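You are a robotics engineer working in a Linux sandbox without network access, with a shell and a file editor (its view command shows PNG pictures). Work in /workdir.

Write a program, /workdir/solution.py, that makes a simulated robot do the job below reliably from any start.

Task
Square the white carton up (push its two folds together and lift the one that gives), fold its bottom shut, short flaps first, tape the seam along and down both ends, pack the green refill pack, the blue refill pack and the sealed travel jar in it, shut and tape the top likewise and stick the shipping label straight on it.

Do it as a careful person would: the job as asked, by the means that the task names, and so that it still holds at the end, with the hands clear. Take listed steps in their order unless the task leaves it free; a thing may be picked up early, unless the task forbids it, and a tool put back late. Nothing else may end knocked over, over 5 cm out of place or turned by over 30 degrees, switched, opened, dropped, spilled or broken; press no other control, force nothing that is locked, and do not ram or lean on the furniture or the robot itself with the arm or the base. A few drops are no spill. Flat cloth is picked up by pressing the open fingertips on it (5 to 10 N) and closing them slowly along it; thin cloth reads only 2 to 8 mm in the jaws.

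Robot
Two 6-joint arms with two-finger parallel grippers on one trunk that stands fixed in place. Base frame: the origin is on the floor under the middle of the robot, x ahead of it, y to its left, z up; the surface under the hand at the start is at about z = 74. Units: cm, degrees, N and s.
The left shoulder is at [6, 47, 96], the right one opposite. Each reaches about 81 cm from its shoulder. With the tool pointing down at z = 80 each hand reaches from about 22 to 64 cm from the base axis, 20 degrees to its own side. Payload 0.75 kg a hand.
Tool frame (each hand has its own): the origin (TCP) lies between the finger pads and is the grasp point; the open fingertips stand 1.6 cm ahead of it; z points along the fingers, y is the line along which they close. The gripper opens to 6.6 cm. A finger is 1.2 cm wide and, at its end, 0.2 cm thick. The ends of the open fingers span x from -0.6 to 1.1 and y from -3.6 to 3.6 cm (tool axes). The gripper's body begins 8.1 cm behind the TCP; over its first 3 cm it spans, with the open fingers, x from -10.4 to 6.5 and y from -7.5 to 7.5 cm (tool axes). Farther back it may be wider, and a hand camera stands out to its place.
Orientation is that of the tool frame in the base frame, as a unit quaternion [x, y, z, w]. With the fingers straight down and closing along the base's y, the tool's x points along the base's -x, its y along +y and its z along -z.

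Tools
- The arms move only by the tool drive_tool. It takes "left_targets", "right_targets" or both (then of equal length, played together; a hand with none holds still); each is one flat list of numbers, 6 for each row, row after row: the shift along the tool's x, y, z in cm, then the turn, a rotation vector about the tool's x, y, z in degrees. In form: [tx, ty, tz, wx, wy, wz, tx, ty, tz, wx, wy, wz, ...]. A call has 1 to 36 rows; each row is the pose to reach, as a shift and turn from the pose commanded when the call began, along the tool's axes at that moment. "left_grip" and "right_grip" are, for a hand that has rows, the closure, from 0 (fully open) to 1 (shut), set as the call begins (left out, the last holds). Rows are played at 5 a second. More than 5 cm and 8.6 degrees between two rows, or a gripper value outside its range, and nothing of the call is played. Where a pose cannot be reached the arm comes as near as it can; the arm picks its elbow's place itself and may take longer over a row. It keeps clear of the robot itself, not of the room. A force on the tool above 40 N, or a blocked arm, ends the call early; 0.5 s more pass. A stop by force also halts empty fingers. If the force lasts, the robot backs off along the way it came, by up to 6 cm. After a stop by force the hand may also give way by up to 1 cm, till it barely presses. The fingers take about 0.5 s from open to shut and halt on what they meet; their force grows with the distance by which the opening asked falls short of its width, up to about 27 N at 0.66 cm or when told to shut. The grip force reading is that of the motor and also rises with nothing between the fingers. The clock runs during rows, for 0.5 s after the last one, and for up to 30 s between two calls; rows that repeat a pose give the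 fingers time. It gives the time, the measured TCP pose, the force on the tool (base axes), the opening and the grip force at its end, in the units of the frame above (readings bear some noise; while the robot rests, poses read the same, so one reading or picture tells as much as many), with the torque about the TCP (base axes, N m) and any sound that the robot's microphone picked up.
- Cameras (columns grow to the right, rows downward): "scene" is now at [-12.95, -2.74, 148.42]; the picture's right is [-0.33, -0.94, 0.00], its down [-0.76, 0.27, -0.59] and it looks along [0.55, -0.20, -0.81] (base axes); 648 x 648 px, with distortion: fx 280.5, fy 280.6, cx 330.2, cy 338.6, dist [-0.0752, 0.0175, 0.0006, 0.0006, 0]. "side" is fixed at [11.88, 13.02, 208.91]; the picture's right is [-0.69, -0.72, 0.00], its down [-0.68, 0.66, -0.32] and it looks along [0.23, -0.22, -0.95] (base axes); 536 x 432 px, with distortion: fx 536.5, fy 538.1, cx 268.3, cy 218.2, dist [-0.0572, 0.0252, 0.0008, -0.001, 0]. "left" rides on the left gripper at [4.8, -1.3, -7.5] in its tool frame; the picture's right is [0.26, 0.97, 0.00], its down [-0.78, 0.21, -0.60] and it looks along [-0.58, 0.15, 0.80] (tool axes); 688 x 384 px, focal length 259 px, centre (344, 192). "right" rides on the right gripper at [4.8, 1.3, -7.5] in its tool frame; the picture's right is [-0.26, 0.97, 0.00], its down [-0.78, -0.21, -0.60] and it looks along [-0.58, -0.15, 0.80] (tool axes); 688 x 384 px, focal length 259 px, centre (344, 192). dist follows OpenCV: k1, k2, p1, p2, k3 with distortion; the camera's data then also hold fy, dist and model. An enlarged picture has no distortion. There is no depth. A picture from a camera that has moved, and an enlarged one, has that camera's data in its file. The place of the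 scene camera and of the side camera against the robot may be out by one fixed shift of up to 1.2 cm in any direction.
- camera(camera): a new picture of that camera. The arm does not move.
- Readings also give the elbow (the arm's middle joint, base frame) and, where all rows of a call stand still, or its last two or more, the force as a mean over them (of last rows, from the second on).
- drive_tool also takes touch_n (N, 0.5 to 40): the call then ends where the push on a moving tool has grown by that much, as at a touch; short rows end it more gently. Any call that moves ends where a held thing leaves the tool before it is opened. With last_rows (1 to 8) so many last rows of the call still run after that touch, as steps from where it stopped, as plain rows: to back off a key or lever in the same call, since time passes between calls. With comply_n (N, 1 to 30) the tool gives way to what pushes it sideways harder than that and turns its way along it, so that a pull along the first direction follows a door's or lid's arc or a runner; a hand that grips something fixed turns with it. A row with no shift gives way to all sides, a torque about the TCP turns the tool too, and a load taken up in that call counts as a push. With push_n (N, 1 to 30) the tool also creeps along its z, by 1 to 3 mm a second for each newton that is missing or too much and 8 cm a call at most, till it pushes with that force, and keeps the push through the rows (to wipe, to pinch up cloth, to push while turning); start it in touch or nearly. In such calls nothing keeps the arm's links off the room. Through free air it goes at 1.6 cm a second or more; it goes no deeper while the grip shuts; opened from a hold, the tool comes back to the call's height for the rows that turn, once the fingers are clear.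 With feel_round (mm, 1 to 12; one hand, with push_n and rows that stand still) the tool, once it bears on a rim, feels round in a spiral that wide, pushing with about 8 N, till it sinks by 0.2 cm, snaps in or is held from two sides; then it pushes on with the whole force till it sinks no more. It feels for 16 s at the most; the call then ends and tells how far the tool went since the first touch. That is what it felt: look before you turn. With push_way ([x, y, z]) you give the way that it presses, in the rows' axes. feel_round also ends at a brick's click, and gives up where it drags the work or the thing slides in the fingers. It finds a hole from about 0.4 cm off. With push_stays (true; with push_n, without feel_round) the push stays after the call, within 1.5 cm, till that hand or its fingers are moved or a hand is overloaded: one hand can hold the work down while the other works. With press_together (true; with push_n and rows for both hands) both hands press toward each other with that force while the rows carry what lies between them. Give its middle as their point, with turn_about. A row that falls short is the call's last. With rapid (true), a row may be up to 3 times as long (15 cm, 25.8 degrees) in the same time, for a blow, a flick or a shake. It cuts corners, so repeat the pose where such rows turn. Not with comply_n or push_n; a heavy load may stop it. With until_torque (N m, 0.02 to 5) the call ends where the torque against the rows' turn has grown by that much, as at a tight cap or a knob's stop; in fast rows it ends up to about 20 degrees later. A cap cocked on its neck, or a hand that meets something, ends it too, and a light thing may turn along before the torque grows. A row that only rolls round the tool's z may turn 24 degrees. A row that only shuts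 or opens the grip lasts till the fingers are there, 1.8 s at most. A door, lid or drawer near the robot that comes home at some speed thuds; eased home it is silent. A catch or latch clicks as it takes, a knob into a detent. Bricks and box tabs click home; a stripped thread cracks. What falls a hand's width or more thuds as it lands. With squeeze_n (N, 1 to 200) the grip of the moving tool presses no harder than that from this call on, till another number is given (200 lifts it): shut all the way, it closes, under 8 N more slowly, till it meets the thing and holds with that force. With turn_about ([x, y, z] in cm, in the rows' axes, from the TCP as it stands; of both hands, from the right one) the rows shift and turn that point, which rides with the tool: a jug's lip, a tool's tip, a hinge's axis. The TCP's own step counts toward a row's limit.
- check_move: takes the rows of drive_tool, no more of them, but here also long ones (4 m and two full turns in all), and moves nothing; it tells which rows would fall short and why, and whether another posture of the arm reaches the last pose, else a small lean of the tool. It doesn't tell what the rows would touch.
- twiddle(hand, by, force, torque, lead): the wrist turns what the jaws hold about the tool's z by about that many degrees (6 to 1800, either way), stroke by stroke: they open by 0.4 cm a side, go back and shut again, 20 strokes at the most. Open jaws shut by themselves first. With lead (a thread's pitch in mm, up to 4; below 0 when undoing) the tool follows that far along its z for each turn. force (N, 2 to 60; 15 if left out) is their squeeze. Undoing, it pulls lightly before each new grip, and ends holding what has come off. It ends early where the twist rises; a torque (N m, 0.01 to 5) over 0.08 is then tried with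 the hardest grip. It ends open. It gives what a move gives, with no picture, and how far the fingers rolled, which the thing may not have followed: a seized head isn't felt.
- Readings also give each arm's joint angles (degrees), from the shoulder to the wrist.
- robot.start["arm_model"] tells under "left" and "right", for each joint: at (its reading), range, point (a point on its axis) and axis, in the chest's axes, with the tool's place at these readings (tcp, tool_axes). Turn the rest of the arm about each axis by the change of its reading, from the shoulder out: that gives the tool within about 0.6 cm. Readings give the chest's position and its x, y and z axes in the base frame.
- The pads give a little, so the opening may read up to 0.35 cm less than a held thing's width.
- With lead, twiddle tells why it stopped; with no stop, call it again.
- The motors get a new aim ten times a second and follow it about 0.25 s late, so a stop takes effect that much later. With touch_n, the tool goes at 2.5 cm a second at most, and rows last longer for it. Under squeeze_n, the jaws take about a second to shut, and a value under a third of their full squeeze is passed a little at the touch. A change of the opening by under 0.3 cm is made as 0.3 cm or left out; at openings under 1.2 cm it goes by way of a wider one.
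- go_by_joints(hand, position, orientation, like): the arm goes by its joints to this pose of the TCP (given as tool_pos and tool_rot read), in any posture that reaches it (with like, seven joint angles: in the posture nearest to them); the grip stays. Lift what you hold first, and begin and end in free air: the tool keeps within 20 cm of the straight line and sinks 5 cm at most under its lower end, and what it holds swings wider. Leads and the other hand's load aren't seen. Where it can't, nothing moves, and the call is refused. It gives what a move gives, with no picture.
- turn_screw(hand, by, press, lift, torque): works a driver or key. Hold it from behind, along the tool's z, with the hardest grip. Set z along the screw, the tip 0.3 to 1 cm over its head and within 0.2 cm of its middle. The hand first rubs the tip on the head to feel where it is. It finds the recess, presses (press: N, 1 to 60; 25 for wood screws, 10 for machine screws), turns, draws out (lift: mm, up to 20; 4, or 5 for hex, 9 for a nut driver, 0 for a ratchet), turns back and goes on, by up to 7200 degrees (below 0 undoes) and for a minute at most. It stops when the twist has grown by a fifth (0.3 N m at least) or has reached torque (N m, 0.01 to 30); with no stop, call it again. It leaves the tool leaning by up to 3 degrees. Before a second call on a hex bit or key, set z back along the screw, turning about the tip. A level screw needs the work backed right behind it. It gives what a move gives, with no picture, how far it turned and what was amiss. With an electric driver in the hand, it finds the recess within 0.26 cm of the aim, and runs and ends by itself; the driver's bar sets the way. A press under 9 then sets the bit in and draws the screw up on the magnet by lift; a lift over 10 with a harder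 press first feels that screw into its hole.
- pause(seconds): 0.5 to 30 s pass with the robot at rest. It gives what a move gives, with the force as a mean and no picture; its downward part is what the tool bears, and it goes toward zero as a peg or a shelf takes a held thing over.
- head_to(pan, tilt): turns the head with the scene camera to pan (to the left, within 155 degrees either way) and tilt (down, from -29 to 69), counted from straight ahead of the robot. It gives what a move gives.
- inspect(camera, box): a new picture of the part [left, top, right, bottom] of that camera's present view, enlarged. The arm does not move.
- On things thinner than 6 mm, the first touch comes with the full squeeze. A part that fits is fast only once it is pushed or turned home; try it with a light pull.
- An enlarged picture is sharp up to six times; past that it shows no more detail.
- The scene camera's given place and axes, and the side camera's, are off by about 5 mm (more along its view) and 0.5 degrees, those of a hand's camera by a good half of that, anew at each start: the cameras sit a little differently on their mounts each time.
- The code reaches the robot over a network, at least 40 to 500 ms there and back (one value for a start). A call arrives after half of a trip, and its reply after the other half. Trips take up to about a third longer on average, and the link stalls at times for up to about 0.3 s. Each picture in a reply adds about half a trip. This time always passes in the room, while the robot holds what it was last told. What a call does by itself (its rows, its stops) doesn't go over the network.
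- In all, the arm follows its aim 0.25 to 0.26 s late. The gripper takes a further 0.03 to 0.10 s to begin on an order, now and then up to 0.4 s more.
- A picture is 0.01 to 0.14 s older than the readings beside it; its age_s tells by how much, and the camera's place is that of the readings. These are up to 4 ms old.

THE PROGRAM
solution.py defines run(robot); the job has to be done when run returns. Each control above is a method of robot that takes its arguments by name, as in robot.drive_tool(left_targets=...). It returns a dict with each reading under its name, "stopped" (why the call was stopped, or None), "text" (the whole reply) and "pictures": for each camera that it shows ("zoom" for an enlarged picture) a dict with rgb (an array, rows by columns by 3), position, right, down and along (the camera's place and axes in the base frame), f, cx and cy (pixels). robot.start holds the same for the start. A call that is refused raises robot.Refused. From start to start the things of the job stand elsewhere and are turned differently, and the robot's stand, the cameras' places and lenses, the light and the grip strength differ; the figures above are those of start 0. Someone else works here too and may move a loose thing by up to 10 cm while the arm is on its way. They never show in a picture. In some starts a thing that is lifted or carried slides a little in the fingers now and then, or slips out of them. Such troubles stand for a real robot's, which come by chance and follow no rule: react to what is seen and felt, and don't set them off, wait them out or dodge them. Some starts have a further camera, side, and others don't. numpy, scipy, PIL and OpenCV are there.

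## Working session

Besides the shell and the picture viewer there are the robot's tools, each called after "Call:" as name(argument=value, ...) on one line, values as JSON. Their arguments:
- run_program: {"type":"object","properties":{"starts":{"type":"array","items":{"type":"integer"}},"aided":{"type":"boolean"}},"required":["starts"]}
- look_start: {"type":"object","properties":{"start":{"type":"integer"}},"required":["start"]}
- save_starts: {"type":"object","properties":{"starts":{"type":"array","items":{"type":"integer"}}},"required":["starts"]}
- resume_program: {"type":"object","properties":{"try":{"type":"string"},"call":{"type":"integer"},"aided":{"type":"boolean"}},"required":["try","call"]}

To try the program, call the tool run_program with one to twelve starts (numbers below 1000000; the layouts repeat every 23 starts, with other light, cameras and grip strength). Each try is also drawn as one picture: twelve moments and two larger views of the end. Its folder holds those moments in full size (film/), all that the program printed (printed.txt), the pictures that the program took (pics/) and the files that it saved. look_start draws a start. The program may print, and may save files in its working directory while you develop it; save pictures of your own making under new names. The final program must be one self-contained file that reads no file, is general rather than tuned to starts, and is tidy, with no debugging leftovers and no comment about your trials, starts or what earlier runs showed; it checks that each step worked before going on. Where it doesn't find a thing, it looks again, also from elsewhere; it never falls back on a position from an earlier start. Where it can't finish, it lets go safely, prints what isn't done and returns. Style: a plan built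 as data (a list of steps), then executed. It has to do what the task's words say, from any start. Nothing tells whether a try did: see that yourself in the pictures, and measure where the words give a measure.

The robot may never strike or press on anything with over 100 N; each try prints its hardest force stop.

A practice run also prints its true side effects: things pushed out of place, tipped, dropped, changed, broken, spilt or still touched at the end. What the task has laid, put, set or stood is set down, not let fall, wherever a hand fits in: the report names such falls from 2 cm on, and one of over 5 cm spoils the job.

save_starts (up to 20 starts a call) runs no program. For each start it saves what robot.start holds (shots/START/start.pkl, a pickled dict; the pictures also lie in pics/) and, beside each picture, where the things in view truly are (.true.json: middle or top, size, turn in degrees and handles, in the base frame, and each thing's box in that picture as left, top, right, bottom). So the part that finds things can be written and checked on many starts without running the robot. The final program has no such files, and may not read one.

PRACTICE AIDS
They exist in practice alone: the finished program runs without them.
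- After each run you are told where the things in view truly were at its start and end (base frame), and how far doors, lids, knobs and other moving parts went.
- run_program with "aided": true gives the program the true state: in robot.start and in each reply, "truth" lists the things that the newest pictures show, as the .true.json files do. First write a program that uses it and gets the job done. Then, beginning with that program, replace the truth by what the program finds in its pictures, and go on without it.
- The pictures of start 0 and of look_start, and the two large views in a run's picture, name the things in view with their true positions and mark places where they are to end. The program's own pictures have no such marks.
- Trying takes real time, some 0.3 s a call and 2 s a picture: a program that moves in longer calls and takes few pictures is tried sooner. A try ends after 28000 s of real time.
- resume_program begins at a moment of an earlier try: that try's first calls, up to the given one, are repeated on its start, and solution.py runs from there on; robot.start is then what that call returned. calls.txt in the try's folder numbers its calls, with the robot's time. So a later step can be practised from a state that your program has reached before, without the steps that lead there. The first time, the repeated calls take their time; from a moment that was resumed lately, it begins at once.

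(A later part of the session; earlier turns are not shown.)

```bash
cd /workdir && cat src/f_job.py
```

```text
# ---------------------------------------------------------------- the job

class Job(Sight):
    """The steps of the job. `flat` is the frame of the lying carton, in the middle of the wall that it
    lies on; `top` is that of the standing one, in the middle of its upper end. In both, x runs along the
    long walls to the robot's right, y away from the robot and z up."""

    def __init__(self, robot):
        super().__init__(robot)
        self.left, self.right = self.driver.arms

    # ---- choosing places

    def clearance(self, poses, balls, skip=()):
        """The gap between a thing made of balls, at each pose, and the other things."""
        boxes = [PLATFORM] + [box for name, box in self.driver.blocks.items() if name not in skip]
        balls = placed(np.asarray(poses), balls)
        return np.min([box_gap(box, balls).min(-1) for box in boxes], 0)

    def footing(self, poses, points):
        """How far inside the table's front edge these points of a thing stay."""
        return carry(np.asarray(poses), points)[..., 0].min(-1) - self.edge

    def station(self, places, merit, moves, wish, now=None):
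        """The place at which the arms have room for all moves, [(arm, ways)], as near as can be to a wish.

        merit(places) is the room that the carton itself has. If the place `now` is nearly as good, it is kept.
        """
        def rated(places, floor):
            rating = merit(places)
            for arm, ways in moves:
                keep = rating > min(rating.max() - 6, floor)
                places, rating = places[keep], rating[keep]
                rating = np.minimum(rating, self.driver.merit(arm, places[:, None, None] @ np.asarray(ways), ['carton']).max(1))
            return places, np.minimum(rating, 2.5)

        places, rating = rated(places, -1)
        away = norm(spot(places) - spot(wish)) + 0.2 * norm(turn_of(inverse(wish) @ places))
        best = np.argmax(rating - 0.04 * away)
        self.margin = rating[best]
        if now is not None and (rated(now[None], -1)[1][0] > min(rating[best] - 0.8, 1.2)
                                or strides(now, places[best], 1.6, 5) < 1):
            return now
        return places[best]

    def grid(self, z, ys, yaws):
        return np.array([level(x, y, z, yaw) for x, y, yaw in product(self.edge + np.arange(4, 21, 1.5), ys, yaws)])

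    def clear_away(self, arm, up=6):
        """Lift a hand off what it touches, and park it."""
        self.driver.nudge(arm, up * Z)
        self.driver.park(arm)

    # ---- getting to know the place

    def survey(self):
        driver, calibration = self.driver, self.calibration
        driver.blocks = {'unseen': (shift(45, -15, 78), vec(40, 70, 6.5)), 'leaflet': (shift(78, -20, 87), vec(20, 40, 14))}
        for arm in driver.arms:
            driver.park(arm, OPEN)
        backdrop = self.eye.look(vec(50, -12, TABLE), 55)
        for arm in driver.arms:
            lags = []
            for pose in calibration.poses(arm, backdrop, 8):
                driver.travel(arm, pose)
                calibration.sight(arm)
                lags.append(arm.joints(arm.read) - arm.joints(arm.sent))
            arm.sag[1:3] = np.mean(lags, 0)[1:3]
            driver.park(arm)
        calibration.solve()
        if len(calibration.sightings) < 16 or np.median(norm(calibration.misses(calibration.errors))) > 0.2:
            raise Trouble('the fingertips were not seen well enough')
        self.see_all()
        for arm in driver.arms:
            ways = [[tool((x, y, TABLE + z), -Z, Y) for z in (5, -1)]
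                    for x in self.edge + np.arange(6, 25, 2) for y in np.arange(-30 + 35 * (arm is self.left), 40, 3)]
            above, below = driver.choose(arm, ways, gap=0)
            driver.travel(arm, above, 0)
            driver.line(arm, shift(-3 * Z) @ above)
            if not driver.line(arm, shift(-1.5 * Z) @ below, step=0.3, touch_n=8):
                if abs(carry(arm.pose, TIP)[2] - TABLE) < 1:
                    calibration.touches.append((arm, arm.read))
            self.clear_away(arm)
        calibration.solve()
        self.see_all()

    # ---- the goods

    @staticmethod
    def grasps(name):
        """Ways to hold one of the goods, in its own axes."""
        depth = GOODS[name][2] - 2.4
        turns, offsets = (range(0, 360, 30), [0]) if name == 'jar' else ((0, 180), (0, 3.5, -3.5))
        return np.array([spin(Z, turn) @ shift(x, 0, depth + 1) @ spin(Y, -tilt) @ tool((0, 0, -1), -Z, Y)
                         for x, tilt, turn in product(offsets, (0, 20, -20, 40, -40), turns)])

    def take(self, arm, name, grasp):
        """Pick one of the goods up; tells whether it is in the hand."""
        driver = self.driver
        driver.travel(arm, shift(8 * Z) @ self.goods[name] @ grasp, OPEN)
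        if not self.see_item_from(arm, name):
            return False
        pose = self.goods[name] @ grasp
        driver.line(arm, [shift(5 * Z) @ pose, shift(2.2 * Z) @ pose], step=1.5)
        driver.settle(arm, shift(2.2 * Z) @ pose)
        driver.nudge(arm, -2.4 * Z, step=1, touch_n=20)
        held = abs(driver.grip(arm, 0) - 2 * GOODS[name][1] + 0.15) < 0.5
        if held:
            del driver.blocks[name]
            self.hold = inverse(arm.pose) @ self.goods[name]
            arm.load = placed(self.hold, box_balls(GOODS[name]))
        driver.line(arm, shift(4 * Z) @ arm.aim, None if held else OPEN, step=1)
        return held

    def move_item(self, arm, name, spots):
        """Set one of the goods down on the first of these spots that suits the arm."""
        driver, start = self.driver, self.goods[name]
        grasps = self.grasps(name)
        merit = driver.merit(arm, np.stack(np.broadcast_arrays(start @ grasps, spots[:, None] @ grasps), 2), [name])
        merit = np.minimum(merit, self.clearance(spots, box_balls(GOODS[name]), [name])[:, None] - 2)
        for k, g in zip(*np.unravel_index(np.argsort(-np.minimum(merit, 2.4).round(), None, 'stable'), merit.shape)):
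            if merit[k, g] < 0:
                return False
            if arm.passes(shift(6 * Z) @ start @ grasps[g], shift(6 * Z) @ spots[k] @ grasps[g]):
                break
        if self.take(arm, name, grasps[g]):
            goal = spots[k] @ inverse(self.hold)
            driver.travel(arm, shift(3 * Z) @ goal, upright=True, step=3)
            driver.line(arm, shift(-0.7 * Z) @ goal, step=0.6)
            driver.grip(arm, OPEN)
            arm.load = arm.load[:0]
            self.set_item(name, spots[k])
            driver.nudge(arm, 9 * Z)
            if self.see_item_from(arm, name):
                return True
        driver.park(arm)
        self.see_item(name)
        return True

    def spots(self, name, ys, yaws, depth=60):
        xs = np.arange(depth, self.edge + 7.5, -2.5)
        return np.array([level(x, y, TABLE + GOODS[name][2], yaw) for y, x, yaw in product(ys, xs, yaws)])

    def clear_goods(self):
        """Stand the goods at the left, out of the way of the carton and the left hand."""
        for _ in range(8):
            waiting = [name for name, pose in self.goods.items()
                       if carry(pose, corners(GOODS[name]))[:, 1].min() < (23 if name == 'jar' else 16)]
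            waiting.sort(key=lambda name: -self.goods[name][1, 3])
            if not waiting:
                return self.driver.park(self.left)
            if not any(self.move_item(self.left, name, self.spots(name, range(38, 27 if name == 'jar' else 19, -4), (0, 180)))
                       for name in waiting):
                self.driver.park(self.left)
                self.move_item(self.right, waiting[0], self.spots(waiting[0], (8, 5, 2, -1), range(0, 360, 45), 45))
                self.driver.park(self.right)
        raise Trouble('the goods could not be moved out of the way')

    # ---- squaring the carton up

    DRAG = tool((8, 0, 1.3), -Z, X)
    STOP = either([tool((x, 0, z), (sin(50), 0, -cos(50)), X) for x, z in ((-11.7, 0.1), (-17, 3))], (0, 20, -20))
    LIP = shift(0, -11.3, 2 * SIDE + CARD / 2) @ spin(Z, 25) @ spin(X, -15) @ frame(0 * Z, Y, Z)

    @staticmethod
    def at_fold(x, z, tilt=10):
        return tool((x, 0, z), (-sin(tilt), 0, -cos(tilt)), X)

    def behind_fold(self, shear):
        """The shut fingertips pushing the right fold, with the walls at this angle."""
        return self.at_fold(END - 1.2 + 2 * SIDE * cos(shear), 2 * SIDE * sin(shear), 10 + 0.25 * shear)

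    def astride_fold(self, shear, above=0.0):
        """One fingertip on the upper wall, the other on the right one."""
        x = END - 1.7 + 2 * SIDE * cos(min(shear, 132)) - 2 * cos(shear) / sin(shear)
        return self.at_fold(x, 2 * SIDE * sin(shear) - 0.65 + above, 30)

    def squaring_place(self):
        def merit(places):
            return np.minimum(self.clearance(places, tube_balls((2, 45, 90, 120, 138)), ['carton']),
                              self.footing(places, [(-END, -2, 0), (28, -2, 0)]))

        folding = either([self.at_fold(28.5, 0.5), self.behind_fold(45), self.astride_fold(90), self.astride_fold(144)])
        return self.station(self.grid(TABLE, np.arange(-30, -3), [heading(self.flat)]), merit, [
            (self.left, self.STOP), (self.right, folding), (self.right, either([self.DRAG])),
            (self.right, either([self.LIP, self.LIP @ shift(0, 0, -5)]))], self.flat, self.flat)

    def drag_flat(self):
        """Draw the flat carton to where both hands reach its folds."""
        driver, arm = self.driver, self.right
        for _ in range(5):
            self.see_lying()
            start, goal = self.flat, self.squaring_place()
            if goal is start:
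                return
            vias = between(start, goal, 0.5), shift((spot(goal) - spot(start)) * X) @ start
            ways = [[between(a, b, s) for a, b in ((start, via), (via, goal)) for s in np.linspace(0, 1, 5)] for via in vias]
            way = np.array(max(ways, key=lambda way: min(2, self.clearance(way[2:], tube_balls([2]), ['carton']).min())))
            way = driver.choose(arm, either(way @ self.DRAG), ['carton'])
            driver.travel(arm, shift(5 * Z) @ way[0], OPEN)
            if not self.see_lying():
                driver.line(arm, way[0], step=0.8)
                driver.line(arm, way, step=1, push_n=7)
                driver.settle(arm, way[-1], 0.5, X + Y, push_n=7)
                driver.nudge(arm, 8 * Z)
                self.flat = goal
        raise Trouble('the flat carton could not be drawn into reach')

    def square_up(self):
        """Push the two folds together, lift the right one, and bend the walls on past the square."""
        driver, left, right = self.driver, self.left, self.right
        self.see_lying()
        flat = self.flat
        stop, back = driver.choose(left, flat @ self.STOP, ['carton'], 0)
        keys = flat @ [self.at_fold(28.5, 0.5), self.behind_fold(45), self.astride_fold(144)]
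        roll = inverse(keys[0]) @ driver.choose(right, either(keys), ['carton'], 0)[0]
        driver.travel(left, back, 0)
        driver.travel(right, flat @ self.at_fold(29, 4) @ roll, 0)
        driver.lines({left: [between(stop, back, 0.3)], right: [flat @ self.at_fold(28.5, 1.5) @ roll]}, step=1)
        driver.line(left, left.lag @ stop, step=0.5)
        flat = right.lag @ flat
        driver.line(right, flat @ [self.at_fold(x, z) for x, z in ((28, 0.5), (25, 0.5), (23.5, 1.2), (22.3, 4))] @ roll, step=0.5)
        driver.line(right, flat @ [self.at_fold(21.5, 6)] @ roll, step=0.6)
        driver.line(right, flat @ [self.behind_fold(a) for a in (35, 45, 60, 70)] @ roll, step=0.8)
        self.shear = 70
        self.see_lying((4, 4, 10), 70)
        if self.shear < 50:
            raise Trouble('the fold did not give')
        flat = self.flat
        driver.line(right, flat @ [self.astride_fold(70, 1.2), self.astride_fold(78, 0.6)] @ roll, 4, step=0.7)
        driver.line(right, right.aim, rest=6, **right.pushing(-Z, 4), push_stays=True)
        driver.line(left, back)
        driver.park(left)
        self.see_lying((3, 3, 10), 25)
        driver.line(right, flat @ [self.astride_fold(a, 0.6) for a in (90, 100, 110)] @ roll, step=0.7, **right.pushing(-Z, 4))
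        self.shear = 110
        self.see_lying((3, 3, 10), 25)
        driver.line(right, flat @ [self.astride_fold(a, 0.8) for a in (122, 132, 144)] @ roll, step=0.7)
        self.shear = 141
        self.see_lying((5, 5, 10), 25)
        driver.line(right, flat @ [self.astride_fold(a, up) for a, up in ((125, 2), (110, 2), (90, 3), (80, 7))] @ roll, step=1)
        self.shear = 88
        self.see_lying((6, 6, 25), 35)
        if abs(self.shear - 90) > 14:
            raise Trouble('the carton does not stay square')

    def stand_up(self):
        """Take the upper bottom flap and stand the carton on its top flaps."""
        driver, arm = self.driver, self.right
        middle = self.flat @ shift(SIDE * cos(self.shear), 0, SIDE + CARD / 2)
        lip = inverse(middle) @ self.flat @ shift(2 * SIDE * cos(self.shear), 0, 0) @ self.LIP
        upright = shift(-WALL * Z) @ spin(X, -90)
        goal = self.standing_place(ON_FLAPS, [(arm, either([shift(z * Z) @ upright @ lip for z in (0, 7)]))], -10)
        end = goal @ upright
        way = driver.choose(arm, either([middle @ lip, shift(12 * Z) @ middle @ lip,
                                         shift(10 * Z) @ between(middle, end, 0.5) @ lip, shift(6 * Z) @ end @ lip]), ['carton'])
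        driver.travel(arm, way[0] @ shift(0, 0, -6), 5.5)
        driver.line(arm, way[0], step=1.5)
        if not 0.05 < driver.grip(arm, 0) < 0.8:
            raise Trouble('the flap was missed')
        del driver.blocks['carton']
        driver.line(arm, way[1:], step=1.5, turn=5, rest=3)
        self.top, self.flaps = goal, np.zeros(4)
        driver.nudge(arm, -6.3 * Z, step=0.7)
        driver.grip(arm, 4.5)
        driver.line(arm, arm.aim @ shift(0, 0, -7))
        self.see_standing()

    # ---- folding an end shut

    def short_flap(self, end):
        """Key poses at the short flap of one end (-1 left, 1 right): over it, folding it in, pinched."""
        def at(x, z, gap=OPEN):
            return tool((end * (x + gap / 2), 0, z), -Z, X)
        arc = [at(END - 5 * sin(a) + 0.4 * cos(a), 5 * cos(a) + 0.4 * sin(a) - 0.4) for a in (0, 25, 50, 70, 90)]
        return np.array([at(13.5, 12), at(13.5, 5), *arc, at(6.3, -2.7), at(END - 0.9, -2.7, 1.3)])

    def clamp(self):
        return np.array([tool((END, 0, z), -Z, X) for z in (11, -1.3)])

    @staticmethod
    def inside(way):
        """Both rolls of an upright hand, set off so that its small camera passes between the long flaps."""
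        return either(way) @ shift(-1.8, 0, 0)

    def standing_place(self, z, moves, y, now=None):
        def merit(places):
            return np.minimum(self.clearance(places, box_balls((END, SIDE, 13.6), (0, 0, -6)), ['carton']) - 1,
                              self.footing(places, corners((END, SIDE, 0))))

        places = self.grid(z, np.arange(-26, 7, 2), range(-110, -59, 10))
        return self.station(places, merit, moves, level(self.edge + 11, y, z, -90), now)

    def closing_place(self, z):
        return self.standing_place(z, [(self.left, self.inside(self.short_flap(-1)[[0, 6, 8]])),
                                       (self.right, self.inside(self.short_flap(1)[[0, 6, 8]]))], -8)
```

```bash
cd /workdir && cat dev/aid.py dev/dry.py dev/s1.py res.sh last.sh mk.sh; cat tmp/t.py; cat tmp/t2.py; ls dev
```

```text
import pickle,base64,time,json,io,zlib
from PIL import Image
np.set_printoptions(precision=1,suppress=True,linewidth=170)
class Count:
    def __init__(s,r,n=0): s._r=r; s.n=n; s.start=r.start; s.Refused=r.Refused; s.T={}; s.time=r.start['time']; s.note(r.start)
    def note(s,r):
        s.time=r.get('time',s.time); s.fresh=r.get('truth') or []
        for t in s.fresh: s.T[t['name'].replace('white carton ','')]=dict(t,time=s.time)
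    def __getattr__(s,k):
        f=getattr(s._r,k)
        def g(**kw):
            s.n+=1; r=f(**kw); s.note(r)
            ex=[l for l in r.get('text','').split('\n') if 'heard' in l or 'reach' in l]
            if (r.get('stopped') and 'as was asked' not in r['stopped']) or ex: print('   [%d %s]'%(s.n,k),(r.get('stopped') or '').replace('the force on the tool passed its limit','F').replace('stopped in ','')[:70],[e[:110] for e in ex])
            if 0: print('   push',[(h[0],r[h+'_contact_force']) for h in('left','right') if h+'_targets' in kw],[l[:200] for l in r['text'].split('\n') if 'push' in l])
            return r
        return g
def P(T): return '(%.1f %.1f %.1f y%.0f)'%(*spot(T),heading(T))
def rep(j,tag,*arms):
    for a in arms or j.driver.arms: print('  ',tag,a.name[0],'tip',carry(a.pose,TIP),'err',spot(a.pose)-spot(a.aim),'F',a.force,'w',a.gap,'ease %.1f'%a.ease(a.pose))
def truth(j):
    r=j.driver.robot; T={}; j.packs={}
    for c in('scene','side'):
        try: r.camera(camera=c)
        except Exception: continue
        for t in r.fresh:
            T[t['name'].replace('white carton ','')]=t
            if t['name']=='refill pack': j.packs[tuple(t['centre'])]=t
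    return T
def snap(j,name,point=None,half=22):
    if point is None: point=spot(j.top) if hasattr(j,'top') else carry(j.flat,(6,0,5))
    v=j.eye.look(point,half); j.k=getattr(j,'k',0)+1; n='v%03d_%s'%(j.k,name); Image.fromarray(np.asarray(v.picture['rgb'])).save(n+'.png')
    meta=dict(pic={k:x for k,x in v.picture.items() if k!='rgb'},fix=j.eye.fix,truth=j.driver.robot.fresh,arms=[(a.name,a.pose,a.gap,a.load) for a in j.driver.arms],state={k:x for k,x in j.__dict__.items() if k in('flat','top','shear','gun','goods','edge','hold')},blocks=j.driver.blocks)
    pickle.dump(meta,open(n+'.pkl','wb')); return v
def angles(T): return ' '.join('%s=%d'%(''.join(x[0] for x in n.split()),t['now']) for n,t in sorted(T.items()) if 'now' in t)
def tube(T):
    """centre, u along front wall, v toward top flaps, shear"""
    g=lambda n:np.array(T[n]['centre']) if n in T else None
    w=[n for n in('left wall','right wall','back wall') if n in T]
    th=T[w[0]]['now'] if w[0]!='back wall' else 180-T[w[0]]['now']; v=-unit(T[w[0]]['axis'])
    n=[n for n in T if n.endswith('flap') and n.startswith(('front','back'))][0]
    u=unit(T[n]['axis'])*(1 if n.startswith('front')==('top' in n) else -1); e=u*cos(th)+np.cross(u,v)*sin(th)
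    M=[c+d for c,d in((g('white carton'),e*7.5+np.cross(u,v)*.175),(g('back wall'),-e*7.5-np.cross(u,v)*.175)) if c is not None]
    if not M: M=[c+d for c,d in((g('left wall'),u*END),(g('right wall'),-u*END)) if c is not None]
    return np.mean(M,0),u,v,th
def true_gun(j,T):
    t=T['blue tape gun']; H=np.array(t['handles'][0]); d=unit(np.array(t['centre'])-H)
    y0=j.right.pose[:3,1] if len(j.right.load) or t['tilt']>3 else np.cross(Z,d); y0=unit(y0-d*(d@y0)); best=None
    for y1 in(y0,-y0):
      for ph in np.arange(-15,15.1,0.25):
        y=spin(d,ph)[:3,:3]@y1; a=d*cos(10.5)-y*sin(10.5); bb=y*cos(10.5)+d*sin(10.5); n=np.cross(a,bb)
        e=wrap(atan(a[1],a[0])-t['yaw'])**2*(a[0]**2+a[1]**2)+(np.degrees(np.arccos(np.clip(n[2],-1,1)))-t['tilt'])**2+0.003*ph*ph+(50 if bb[1]<0 else 0)
        if best is None or e<best[0]: best=(e,a,bb,n)
    e,a,bb,n=best; return frame(H+a*23.15-bb*3.8,n,bb)
def tcar(j):
    T=truth(j)
    try:
        M,u,v,th=tube(T); return M,u,v,th,T
    except Exception: return None,None,None,None,T
LOG=[]
_play=Driver.play
def play(d,paths,*a,**k):
    r=_play(d,paths,*a,**k)
    for arm in paths:
        if not arm.adrift: LOG.append((arm.name,arm.sent,arm.read,arm.force,np.array(d.reply[arm.name+'_ft_torque']),len(arm.load)))
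    if getattr(d,'loud',0): print('     [%d]'%d.robot.n,*['%s tip %s err %s F %s w %.1f'%(a.name[0],carry(inverse(d.ref())@a.pose,TIP),(spot(a.pose)-spot(a.aim))@d.ref()[:3,:3],a.force@d.ref()[:3,:3],a.gap) for a in paths],'' if r else 'STOP')
    return r
Driver.play=play
def loud(j,on=1): j.driver.loud=on; Driver.ref=lambda d:j.top if hasattr(j,'top') else j.flat
class Aided(Job):
    def see_item_from(j,arm,name):
        old=j.goods[name]; r=Job.see_item_from(j,arm,name); print('   v%d hand'%j.keep('hand'),name,P(old),'->',P(j.goods[name]),'q %.2f'%j.quality); return r
    def features(j,*a,**k):
        f=Job.features(j,*a,**k); j.lastview=f.view; return f
    def keep(j,name,T=None):
        v=j.lastview; j.k=getattr(j,'k',0)+1; n='v%03d_%s'%(j.k,name); Image.fromarray(np.asarray(v.picture['rgb'])).save(n+'.png')
        meta=dict(pic={k:x for k,x in v.picture.items() if k!='rgb'},fix=j.eye.fix,truth=T,arms=[(a.name,a.pose,a.gap,a.load) for a in j.driver.arms],state={k:x for k,x in j.__dict__.items() if isinstance(x,(np.ndarray,float,int,dict))},blocks=j.driver.blocks)
        pickle.dump(meta,open(n+'.pkl','wb')); return j.k
    def see_all(j):
        Job.see_all(j); print('edge %.1f'%j.edge,'gun',P(j.gun),'label',P(j.label),[P(g) for g in j.goods.values()])
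    def see_item(j,name,*a):
        old=j.goods[name]; m=Job.see_item(j,name,*a)
        if m and not a: print('   moved',name,P(old),P(j.goods[name]))
        return m
    def see_lying(j,*a):
        try: return Job.see_lying(j,*a)
        finally:
            M,u,v,th,T=tcar(j); k=j.keep('lying',T); s=''
            if M is not None: C=M-u*7.5*cos(th); s='true (%.1f %.1f y%.0f) z %.1f sh %.0f'%(C[0],C[1],atan(u[1],u[0]),M[2],th)
            print('   v%d lying'%k,P(j.flat),'sh %.0f q %.2f'%(j.shear,j.quality),s)
    def see_standing(j,*a,**kw):
        try: return Job.see_standing(j,*a,**kw)
        finally:
            M,u,v,th,T=tcar(j); k=j.keep('top',T); s=''
            if M is not None:
                up=v*np.sign(v[2]); u=u*np.sign(u@j.top[:3,0]); O=M+up*WALL; e='bottom' if v[2]<0 else 'top'
                s='true (%.1f %.1f y%.0f) z %.1f tilt %.0f sh %.0f '%(O[0],O[1],atan(u[1],u[0]),O[2],np.degrees(np.arccos(min(1,up[2]))),th)+angles({n:t for n,t in T.items() if e in n})
            print('   v%d top'%k,P(j.top),'sh %.0f'%j.shear,j.flaps.round(),'q %.2f'%j.quality,s)
def mark(j,i):
    r=j.driver.robot; keep=j.calibration.sightings,j.eye.whole; j.driver.robot=j.eye.robot=None; j.calibration.sightings=[]
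    w=j.eye.whole=View(dict(j.eye.whole.picture,rgb=np.zeros((648,648,3),np.uint8)),j.eye.fix); reply=j.driver.reply; j.driver.reply={k:x for k,x in reply.items() if k not in('pictures','truth')}
    own=lambda o:{k:x for k,x in o.__dict__.items() if k not in('driver','eye','calibration','left','right','arms','whole','robot','sightings','touches') and not isinstance(x,(View,Arm))}
    st=dict(n=r.n,i=i,job=own(j),driver=own(j.driver),left=own(j.left),right=own(j.right),eye=own(j.eye),pic={k:x for k,x in w.picture.items() if k!='rgb'})
    pickle.dump(st,open('mark_%s.pkl'%i,'wb')); j.driver.robot=j.eye.robot=r; j.calibration.sightings,j.eye.whole=keep; j.driver.reply=reply
def begin(robot,cls):
    if 'RESUME' not in globals(): return cls(Count(robot)),0
    st=pickle.loads(base64.b64decode(RESUME)); r=Count(robot,st['n']); j=cls.__new__(cls); j.__dict__.update(st['job'])
    d=j.driver=Driver.__new__(Driver); d.__dict__.update(st['driver']); d.robot=r; d.left,d.right=d.arms=j.left,j.right=Arm('left'),Arm('right'); j.left.__dict__.update(st['left']); j.right.__dict__.update(st['right'])
    e=j.eye=Eye.__new__(Eye); e.__dict__.update(st['eye']); e.robot=r; e.whole=View(dict(st['pic'],rgb=np.zeros((648,648,3),np.uint8)),e.fix); j.calibration=Calibration(d,e)
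    if 'sag' not in st['left']: j.left.sag=j.right.sag=vec(0,.55,.35,0,0,0)
    return j,st['i']
def run(robot):
    j,i0=begin(robot,Aided); loud(j,0)
    for i,(name,*args) in list(enumerate(STEPS))[i0:]:
        t0=time.process_time(); loud(j,name in globals().get('LOUD',()))
        try: (getattr(j,name) if hasattr(j,name) else lambda *a:globals()[name](j,*a))(*args)
        except Trouble as e: print('TROUBLE',name,e); rep(j,'at'); snap(j,'trouble',half=30); return
        pickle.dump(LOG,open('log.pkl','wb')); mark(j,i+1); print('#%d %s done: call %d t=%.0f cpu %.0f margin %.1f'%(i+1,name,j.driver.robot.n,j.driver.robot.time,time.process_time()-t0,getattr(j,'margin',0)))
import glob,pickle,sys,time,traceback
src=''.join(open(f).read() for f in sorted(glob.glob('/workdir/src/[a-f]*.py'))); exec(compile(src,'/workdir/tmp/all.py','exec')); open('/workdir/tmp/all.py','w').write(src)
exec(open('/workdir/dev/draw.py').read())
np.set_printoptions(precision=1,suppress=True,linewidth=170)
def P(T): return '(%.1f %.1f %.1f y%.0f)'%(*spot(T),heading(T))
class Stub:
    def __init__(s,poses):
        s.p=dict(poses); s.w={'left':6.6,'right':6.6}; s.t=0; s.hold={'left':0,'right':0}; s.start=s.reply(); s.n=0
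    def reply(s):
        r=dict(stopped=None,text='',time=s.t)
        for h,p in s.p.items():
            r[h+'_tool_pos']=spot(p); r[h+'_tool_rot']=Rotation.from_matrix(p[:3,:3]).as_quat(); r[h+'_width']=s.w[h]; r[h+'_contact_force']=[0,0,0]; r[h+'_joint angles']=[0]*7
        return r
    def drive_tool(s,**k):
        s.n+=1
        for h in s.p:
            if h+'_targets' in k:
                rows=np.reshape(k[h+'_targets'],(-1,6)); T=[np.eye(4)]+[screw(r[:3],r[3:]) for r in rows]
                assert len(rows)<=36
                assert max(strides(a,b,5,8.6) for a,b in zip(T,T[1:]))<=1,'row too long'
                s.p[h]=s.p[h]@T[-1]; n=len(rows)
            if h+'_grip' in k: s.w[h]=max(6.6*(1-k[h+'_grip']),s.hold[h])
        s.t+=n*.2+.7; return s.reply()
    def go_by_joints(s,**k): return s.reply()
    def pause(s,**k): return s.reply()
def load(run,mark,cls):
    st=pickle.load(open(glob.glob('/workdir/runs/%s*/mark_%s.pkl'%(run,mark))[0],'rb')); j=cls.__new__(cls); j.__dict__.update(st['job'])
    d=j.driver=Driver.__new__(Driver); d.__dict__.update(st['driver']); d.left,d.right=d.arms=j.left,j.right=Arm('left'),Arm('right'); j.left.__dict__.update(st['left']); j.right.__dict__.update(st['right'])
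    d.robot=Stub({a.name:a.sent for a in d.arms}); d.note(d.robot.start)
    e=j.eye=Eye.__new__(Eye); e.__dict__.update(st['eye']); e.whole=View(dict(st['pic'],rgb=np.zeros((648,648,3),np.uint8)),e.fix)
    return j
class Dry(Job):
    def see_item(j,*a): return False
    def see_item_from(j,*a): return True
    def see_gun(j,*a): return False
    def see_lying(j,spread=None,give=0):
        j.set_lying(j.flat,j.shear); return False
    def see_standing(j,*a,**k): j.set_standing(j.top); return False
    def take(j,arm,name,grasp):
        j.driver.robot.hold[arm.name]=2*GOODS[name][1]-.15
        try: return Job.take(j,arm,name,grasp)
        finally: j.driver.robot.hold[arm.name]=0
    def stand_up(j):
        j.driver.robot.hold['right']=.3; Job.stand_up(j); j.driver.robot.hold['right']=0
sys.path.insert(0,'/workdir/dev'); import lay
def fresh(s,cls):
    T=lay.truth(s); st=pickle.load(open('/workdir/shots/%d/start.pkl'%s,'rb')); j=cls.__new__(cls)
    d=j.driver=Driver(Stub({'left':frame((22,52,108),-Z,Y),'right':frame((22,-70,108),-Z,Y)})); j.left,j.right=d.arms; j.goods={}; j.shear=2
    for a in d.arms: a.adrift=False
    e=j.eye=Eye.__new__(Eye); e.fix=np.zeros(6); e.whole=View(st['pictures']['scene'],e.fix); e.look=lambda *a:e.whole; Sight.see_table(j)
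    for n,t in zip(('green pack','blue pack'),[t for n,t in T.items() if n.startswith('refill')]): j.set_item(n,level(*t['centre'],t['yaw']))
    j.set_item('jar',level(*T['sealed travel jar']['centre'],0)); t=T['shipping label']; j.set_label(level(*t['centre'],wrap(t['yaw']+90,180)))
    if 'white carton' not in T: t=T['white carton back wall'] if 'white carton back wall' in T else None; y=T['white carton inside']['yaw']; T['white carton']=dict(centre=vec(*T['white carton inside']['top'])+5.5*vec(cos(y+90),sin(y+90),0),yaw=y)
    t=T['white carton']; j.set_lying(level(*t['centre'][:2],74,t['yaw']),2)
    if 'blue tape gun' in T: t=T['blue tape gun']; j.gun=level(*t['handles'][0][:2],74+GUN_HEIGHT,t['yaw'])@shift(-GUN_GRIP)
    else: j.gun=level(64,-64,76.9,0)
    d.blocks['gun']=(j.gun@shift(-14,5,0),vec(15.5,6.7,GUN_HEIGHT))
    far=carry(j.flat,[(-END,14,0),(26,14,0)]); d.blocks['leaflet']=(shift(max(min(far[:,0].max()+1,62),j.edge+38)+15,far[:,1].mean(),87),vec(15,26,14))
    return j
def dryrun(starts,steps,cls=Dry):
    for s in starts:
        j=fresh(s,cls); out='%2d e%.0f'%(s,j.edge); t0=time.time()
        for name,*a in steps:
            j.margin=None
            try: getattr(j,name)(*a)
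            except Trouble as e: out+=' !!%s: %s'%(name,e); break
            if j.margin is not None: out+=' %s %s m%.1f'%(name[:5],P(j.top if hasattr(j,'top') else j.flat).replace(' 74.0','').replace(' 93.7','').replace(' 86.3',''),j.margin)
        print(out,'t%.0f cpu%.0f'%(j.driver.robot.t,time.time()-t0),flush=True)
STEPS=[('survey',),('clear_goods',),('drag_flat',),('square_up',),('stand_up',)]
LOUD=['square_up']
#!/bin/bash
# res.sh run mark [offset]: embed a saved state
python3 - "$1" "$2" "${3:-0}" <<'P'
import sys,base64,pickle,glob
f=glob.glob('/workdir/runs/%s*/mark_%s.pkl'%(sys.argv[1],sys.argv[2]))[0]; d=pickle.load(open(f,'rb')); d['n']+=int(sys.argv[3])
open('/workdir/solution.py','a').write('\nRESUME=%r\n'%base64.b64encode(pickle.dumps(d)).decode()); print(f.split('/')[-2],'call',d['n'])
P
#!/bin/bash
# last.sh lines cols height [glob]
d=$(ls -d /workdir/runs/* | tail -1); head -${1:-0} $d/printed.txt | cut -c1-250
rm -f /workdir/tmp/m.png; [ -n "$2" ] && python3 /workdir/mont.py /workdir/tmp/m.png $2 $3 $d/${4:-v*}.png
#!/bin/bash
cat "$@" > /workdir/solution.py
python3 -m py_compile /workdir/solution.py
exec(open('/workdir/dev/dry.py').read())
dryrun(range(int(sys.argv[1]),23,2),[('clear_goods',),('drag_flat',),('square_up',),('stand_up',)])
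exec(open('/workdir/dev/dry.py').read())
def why(j,arm,ways,skip=()):
    ways=np.array(ways); d=j.driver
    for w in ways.reshape(-1,*ways.shape[-3:]):
        b=arm.balls(w,OPEN); g={n:box_gap(x,b).min() for n,x in [('plat',PLATFORM),('mast',MAST),*d.blocks.items()] if n not in skip}; g['table']=(b[...,6:,2]-b[...,6:,3]).min()-74; n=min(g,key=g.get)
        print('  ease',arm.ease(w),'q5',arm.joints(w)[:,4].round(),'q6',arm.joints(w)[:,5].round(),'r',norm(arm.wrist(w)).round(),n,'%.1f'%g[n])
aid.py
c1.py
draw.py
dry.py
e1.py
e10.py
e11.py
e12.py
e13.py
e14.py
e15.py
e16.py
e17.py
e18.py
e19.py
e2.py
e20.py
e21.py
e22.py
e23.py
e24.py
e25.py
e26.py
e27.py
e28.py
e29.py
e3.py
e30.py
e31.py
e32.py
e33.py
e34.py
e35.py
e36.py
e37.py
e38.py
e39.py
e4.py
e40.py
e41.py
e42.py
e43.py
e44.py
e45.py
e46.py
e47.py
e48.py
e49.py
e5.py
e50.py
e51.py
e52.py
e6.py
e7.py
e8.py
e9.py
gun0.py
kin.py
lay.py
lib0.py
lib1.py
s1.py
see.py
viz.py
x0.py
x1.py
x2.py
x3.py
```

View /workdir/start0/pics/000_side.png

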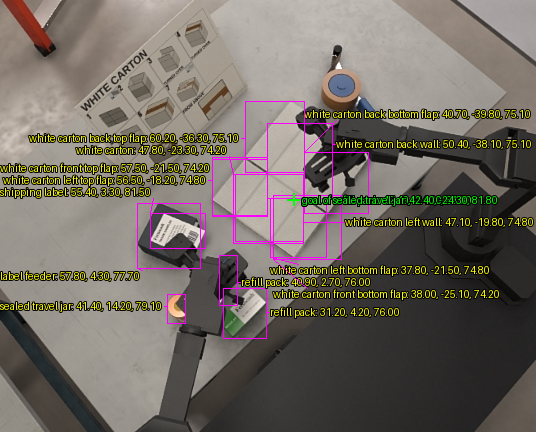

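```bash
cd /workdir && ls runs/091_start12 runs/091_start12/film; cat runs/089_start12/printed.txt | cut -c1-200 | head -50; echo; cat dev/lib1.py | head -120
```

```text
runs/091_start12:
calls.txt
film
film.png
log.pkl
mark_3.pkl
pics
printed.txt
solution.py
v007_lying.pkl
v007_lying.png
v008_lying.pkl
v008_lying.png
v009_lying.pkl
v009_lying.png
v010_lying.pkl
v010_lying.png
v011_lying.pkl
v011_lying.png
v012_trouble.pkl
v012_trouble.png

runs/091_start12/film:
00_231s.png
01_235s.png
02_235s.png
03_244s.png
04_256s.png
05_259s.png
06_259s.png
07_273s.png
08_288s.png
09_289s.png
10_289s.png
11_291s.png
   v10 lying (37.5 -7.9 74.0 y-90) sh 2 q 0.67 true (37.9 -7.8 y-90) z 74.7 sh 2
     [128] l tip [-13.6  -0.2   4.2] err [ 0.1 -0.2  0.2] F [-4.9 -5.   3.9] w 0.0 
     [129] r tip [28.9 -0.1  3.5] err [-0.1 -0.1 -0.5] F [-0.1  9.1 -4.8] w 0.0 
     [131] l tip [-12.7  -0.1   1.5] err [-0.  -0.1  0.2] F [-5.8 -5.2  5.2] w 0.0 r tip [28.6  0.3  1.8] err [0.1 0.3 0.3] F [1.4 1.3 3.3] w 0.0 
     [132] l tip [-11.7   0.    0.1] err [-0.1 -0.1  0.2] F [-6.  -5.2  7.2] w 0.0 
     [133] r tip [25.7 -0.1  0.2] err [0.8 0.1 0.1] F [ 6.4 -5.2  3.9] w 0.0 
     [134] r tip [25.3 -0.   0.3] err [ 1.4  0.2 -0.2] F [ 8.9 -5.8  2.4] w 0.0 
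     [135] r tip [24.9 -0.1  0.9] err [ 2.   0.2 -0.8] F [ 9.8 -2.6 -8.5] w 0.0 
   v11 lying (38.1 -6.3 74.0 y-91) sh 3 q 0.71 true (38.5 -6.2 y-91) z 74.8 sh 2
     [139] r tip [26.2 -0.1  1.9] err [ 2.2  0.3 -0.8] F [12.7 -0.  -8.5] w 0.0 
   v12 lying (38.1 -6.0 74.0 y-91) sh 6 q 0.62 true (38.7 -5.9 y-92) z 75.3 sh 2
     [143] r tip [26.2  0.3  3.3] err [ 2.4  0.4 -0.9] F [12.3 -1.  -7.9] w 0.0 
   v13 lying (38.3 -5.9 74.0 y-91) sh 11 q 0.56 true (38.8 -5.8 y-92) z 76.0 sh 8
     [147] r tip [11.9  0.8 15.4] err [ 1.5  0.7 -0.2] F [12.2 -8.1 -0.5] w 0.0 
     [148] l tip [-13.8  -1.2   0.9] err [-0.1 -0.1 -1.1] F [  5.4   6.9 -11. ] w 0.0 
   v14 lying (37.4 -3.6 74.0 y-90) sh 83 q 0.52 true (37.1 -3.4 y-90) z 82.6 sh 83
     [152] l tip [-1.  -0.4 19.2] err [-0.  -0.4 -0. ] F [-7.4 -7.5  2.1] w 0.0 
     [153] l tip [-0.8 -0.1 14.3] err [ 0.2 -0.1  0.6] F [0.4 0.9 3.2] w 0.0 
     [154] r tip [24.7  0.7 25.2] err [-0.1  0.2 -0.4] F [-3.7  9.6  1.4] w 0.0 
     [155] l tip [-8.2  0.1  9.5] err [0.3 0.1 0.4] F [1.1 0.8 4.7] w 0.0 
     [156] l tip [-2.9 -0.2 20.5] err [ 0.1 -0.2 -1.2] F [ 5.7  4.1 -4.6] w 0.0 
   v15 lying (37.4 -3.6 74.0 y-90) sh 88 q 0.19 true (35.4 -0.8 y-102) z 78.8 sh 36
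TROUBLE square_up the carton is not to be seen
   at l tip [37.2 -0.6 94.5] err [-0.2 -0.1 -1.2] F [ 4.1 -5.7 -4.6] w 0.0 ease 8.4
   at r tip [ 38.  -28.4  99.2] err [ 0.1  0.  -0.4] F [ 6.6  3.  -0.2] w 0.0 ease 13.7

import numpy as np
from scipy.spatial.transform import Rotation as Rot
np.set_printoptions(precision=2, suppress=True, linewidth=160)
X,Y,Z=np.eye(3)
def unit(v):
    v=np.asarray(v,float); return v/np.linalg.norm(v)
def frame(z,y):
    z=unit(z); y=np.asarray(y,float); y=unit(y-z*(y@z)); return np.column_stack([np.cross(y,z),y,z])
def rot(axis,deg):
    x,y,z=unit(axis); a=np.radians(deg); K=np.array([[0,-z,y],[z,0,-x],[-y,x,0]])
    return np.eye(3)+np.sin(a)*K+(1-np.cos(a))*K@K
def rotvec(R): return np.degrees(Rot.from_matrix(R).as_rotvec())
DOWN=frame(-Z,Y)
SH={'left':np.array([6,47,96.]),'right':np.array([6,-47,96.])}
SG={'left':np.array([-1,1,1,-1,1,-1.]),'right':np.ones(6)}
LO=np.array([-175,-104,2,-175,-105,-175.]); HI=np.array([175,70,178,175,126,175.])
UP,FORE,HAND,BEND=30.594,30.0,19.97,11.31
TOOL=frame(X,Y)
def chain(h,q):
    q=np.array(q,float)*SG[h]
    R=rot(Z,q[0]); e=SH[h]+R@rot(Y,q[1]+BEND)@Z*UP
    R=R@rot(Y,q[1]+q[2]-90); w=e+R@X*FORE
    R=R@rot(X,q[3])@rot(Y,q[4])@rot(X,q[5])
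    return e,w,w+R@X*HAND,R@TOOL
def fk(h,q): return chain(h,q)[2:]
def ik(h,p,R):
    w=np.array(p,float)-R[:,2]*HAND-SH[h]
    r=np.hypot(w[0],w[1]); d=np.hypot(r,w[2]); c=(d*d-UP*UP-FORE*FORE)/(2*UP*FORE)
    if abs(c)>1: return []
    g=np.arccos(c); q0=np.degrees(np.arctan2(w[1],w[0]))
    q1=np.degrees(np.arctan2(r,w[2])-np.arctan2(FORE*np.sin(g),UP+FORE*np.cos(g)))-BEND
    q2=np.degrees(g)+BEND
    M=(rot(Z,q0)@rot(Y,q1+q2-90)).T@R@TOOL.T
    out=[]
    for s in(1,-1):
        q4=s*np.degrees(np.arccos(np.clip(M[0,0],-1,1)))
        q3=np.degrees(np.arctan2(s*M[1,0],-s*M[2,0])); q5=np.degrees(np.arctan2(s*M[0,1],s*M[0,2]))
        out.append(np.array([q0,q1,q2,q3,q4,q5])*SG[h])
    return out
def margin(q): return min((q-LO).min(),(HI-q).min())
import cv2, time
from PIL import Image
def project(p,P):
    P=np.asarray(P,float)-p['position']
    a=P@p['right']/(P@p['along']); b=P@p['down']/(P@p['along'])
    if 'dist' in p:
        k1,k2,p1,p2,k3=p['dist']; r2=a*a+b*b; g=1+k1*r2+k2*r2*r2
        a,b=a*g+2*p1*a*b+p2*(r2+2*a*a), b*g+p1*(r2+2*b*b)+2*p2*a*b
    return np.stack([p['f']*a+p['cx'],p.get('fy',p['f'])*b+p['cy']],-1)
def V(*a): return np.array(a,float)
class Bot:
    def __init__(s,robot):
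        s.r=robot; s.last=robot.start; s.cmd={h:s.pose(h) for h in('left','right')}; s.cams=dict(robot.start.get('pictures') or {}); s.tr={}; s.note(robot.start); s.k=0
    def note(s,r):
        for t in r.get('truth',[]) or []: s.tr[t['name'].replace('white carton ','')]=dict(t,time=r.get('time',s.last['time']))
    def pose(s,h): return np.array(s.last[h+'_tool_pos']),Rot.from_quat(s.last[h+'_tool_rot']).as_matrix()
    def q(s,h): return np.delete(s.last[h+'_joint angles'],2)
    def rows(s,h,path):
        p0,R0=s.cmd[h]
        return [float(x) for p,R in path for x in (*(R0.T@(p-p0)),*rotvec(R0.T@R))]
    def play(s,paths,lg=None,rg=None,**kw):
        N=max(len(p) for p in paths.values())
        paths={h:p+[p[-1]]*(N-len(p)) for h,p in paths.items()}
        for h in paths:
            q=s.q(h)
            for i,(p,R) in enumerate(paths[h]):
                c=ik(h,p,R)
                if not c: raise RuntimeError(('unreachable',h,i,p))
                q=min(c,key=lambda k:np.abs(k-q).sum())
                if margin(q)<0: raise RuntimeError(('limit',h,i,q))
        for a in range(0,N,36):
            args=dict(kw)
            for h in paths: args[h+'_targets']=s.rows(h,paths[h][a:a+36])
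            if lg is not None: args['left_grip']=lg
            if rg is not None: args['right_grip']=rg
            s.last=s.r.drive_tool(**args); s.note(s.last)
            extra=[l for l in s.last['text'].split('\n') if not l.startswith(('stops so far','time','left_','right_','left joints','right joints','chest','head'))]
            extra=[l for l in extra if 'changed by as much' not in l]
            if extra: print('TEXT',extra)
            if s.last['stopped'] or 'out of reach' in s.last['text']:
                for h in paths: s.cmd[h]=s.pose(h)
                break
            for h in paths: s.cmd[h]=paths[h][a:a+36][-1]
        return s.last
    def go(s,left=None,right=None,step=3.0,turn=7.0,hold=0,**kw):
        way={h:w for h,w in(('left',left),('right',right)) if w is not None}
        for h in way:
            if isinstance(way[h],tuple): way[h]=[way[h]]
        n=len(next(iter(way.values()))); paths={h:[] for h in way}; cur={h:s.cmd[h] for h in way}
        for i in range(n):
            tg={h:(np.array(way[h][i][0],float) if way[h][i][0] is not None else cur[h][0], way[h][i][1] if way[h][i][1] is not None else cur[h][1]) for h in way}
            k=max(1,*[int(np.ceil(max(np.linalg.norm(tg[h][0]-cur[h][0])/step,np.linalg.norm(rotvec(cur[h][1].T@tg[h][1]))/turn))) for h in way])
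            for h in way:
                w=rotvec(cur[h][1].T@tg[h][1])
                for j in range(1,k+1):
                    paths[h].append((cur[h][0]+(tg[h][0]-cur[h][0])*j/k, cur[h][1]@Rot.from_rotvec(np.radians(w)*j/k).as_matrix()))
                cur[h]=tg[h]
        for h in way: paths[h]+= [paths[h][-1]]*hold
        return s.play(paths,**kw)
    def by(s,left=None,right=None,**kw):
        return s.go(left=None if left is None else (s.cmd['left'][0]+left,None),right=None if right is None else (s.cmd['right'][0]+right,None),**kw)
    def grip(s,h,g,**kw): return s.go(**{h:(None,None),h[0]+'g':g},hold=4,**kw)
    def rep(s,tag='',hs=('left','right')):
        if isinstance(hs,str): hs=[hs]
        for h in hs:
            p,R=s.pose(h)
            print(tag,'t=%.1f'%s.last['time'],h[0],p,'err',p-s.cmd[h][0],np.round(rotvec(R@s.cmd[h][1].T),1),'F',s.last[h+'_contact_force'],'T',s.last[h+'_ft_torque'],'w',s.last[h+'_width'],'q',np.round(s.q(h)).astype(int))
    def save(s,p,name):
        import json
        s.k+=1; n='v%02d_%s'%(s.k,name); Image.fromarray(p['rgb']).save(n+'.png')
        json.dump({k:(v.tolist() if hasattr(v,'tolist') else v) for k,v in p.items() if k!='rgb'},open(n+'.json','w'))
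    def cam(s,c,name=None):
        r=s.r.camera(camera=c); s.note(r); s.cams[c]=r['pictures'][c]
        if name: s.save(s.cams[c],name)
        return s.cams[c]
    def zoom(s,c,P,half,name=None):
        p=s.cam(c) if c in('left','right') or c not in s.cams else s.cams[c]
        u,v=project(p,P); d=(np.array(P)-p['position'])@p['along']; h=p['f']*half/d
        H,W=p['rgb'].shape[:2]; hw=h*W/H
        u=np.clip(u,hw,W-hw); v=np.clip(v,h,H-h)
```

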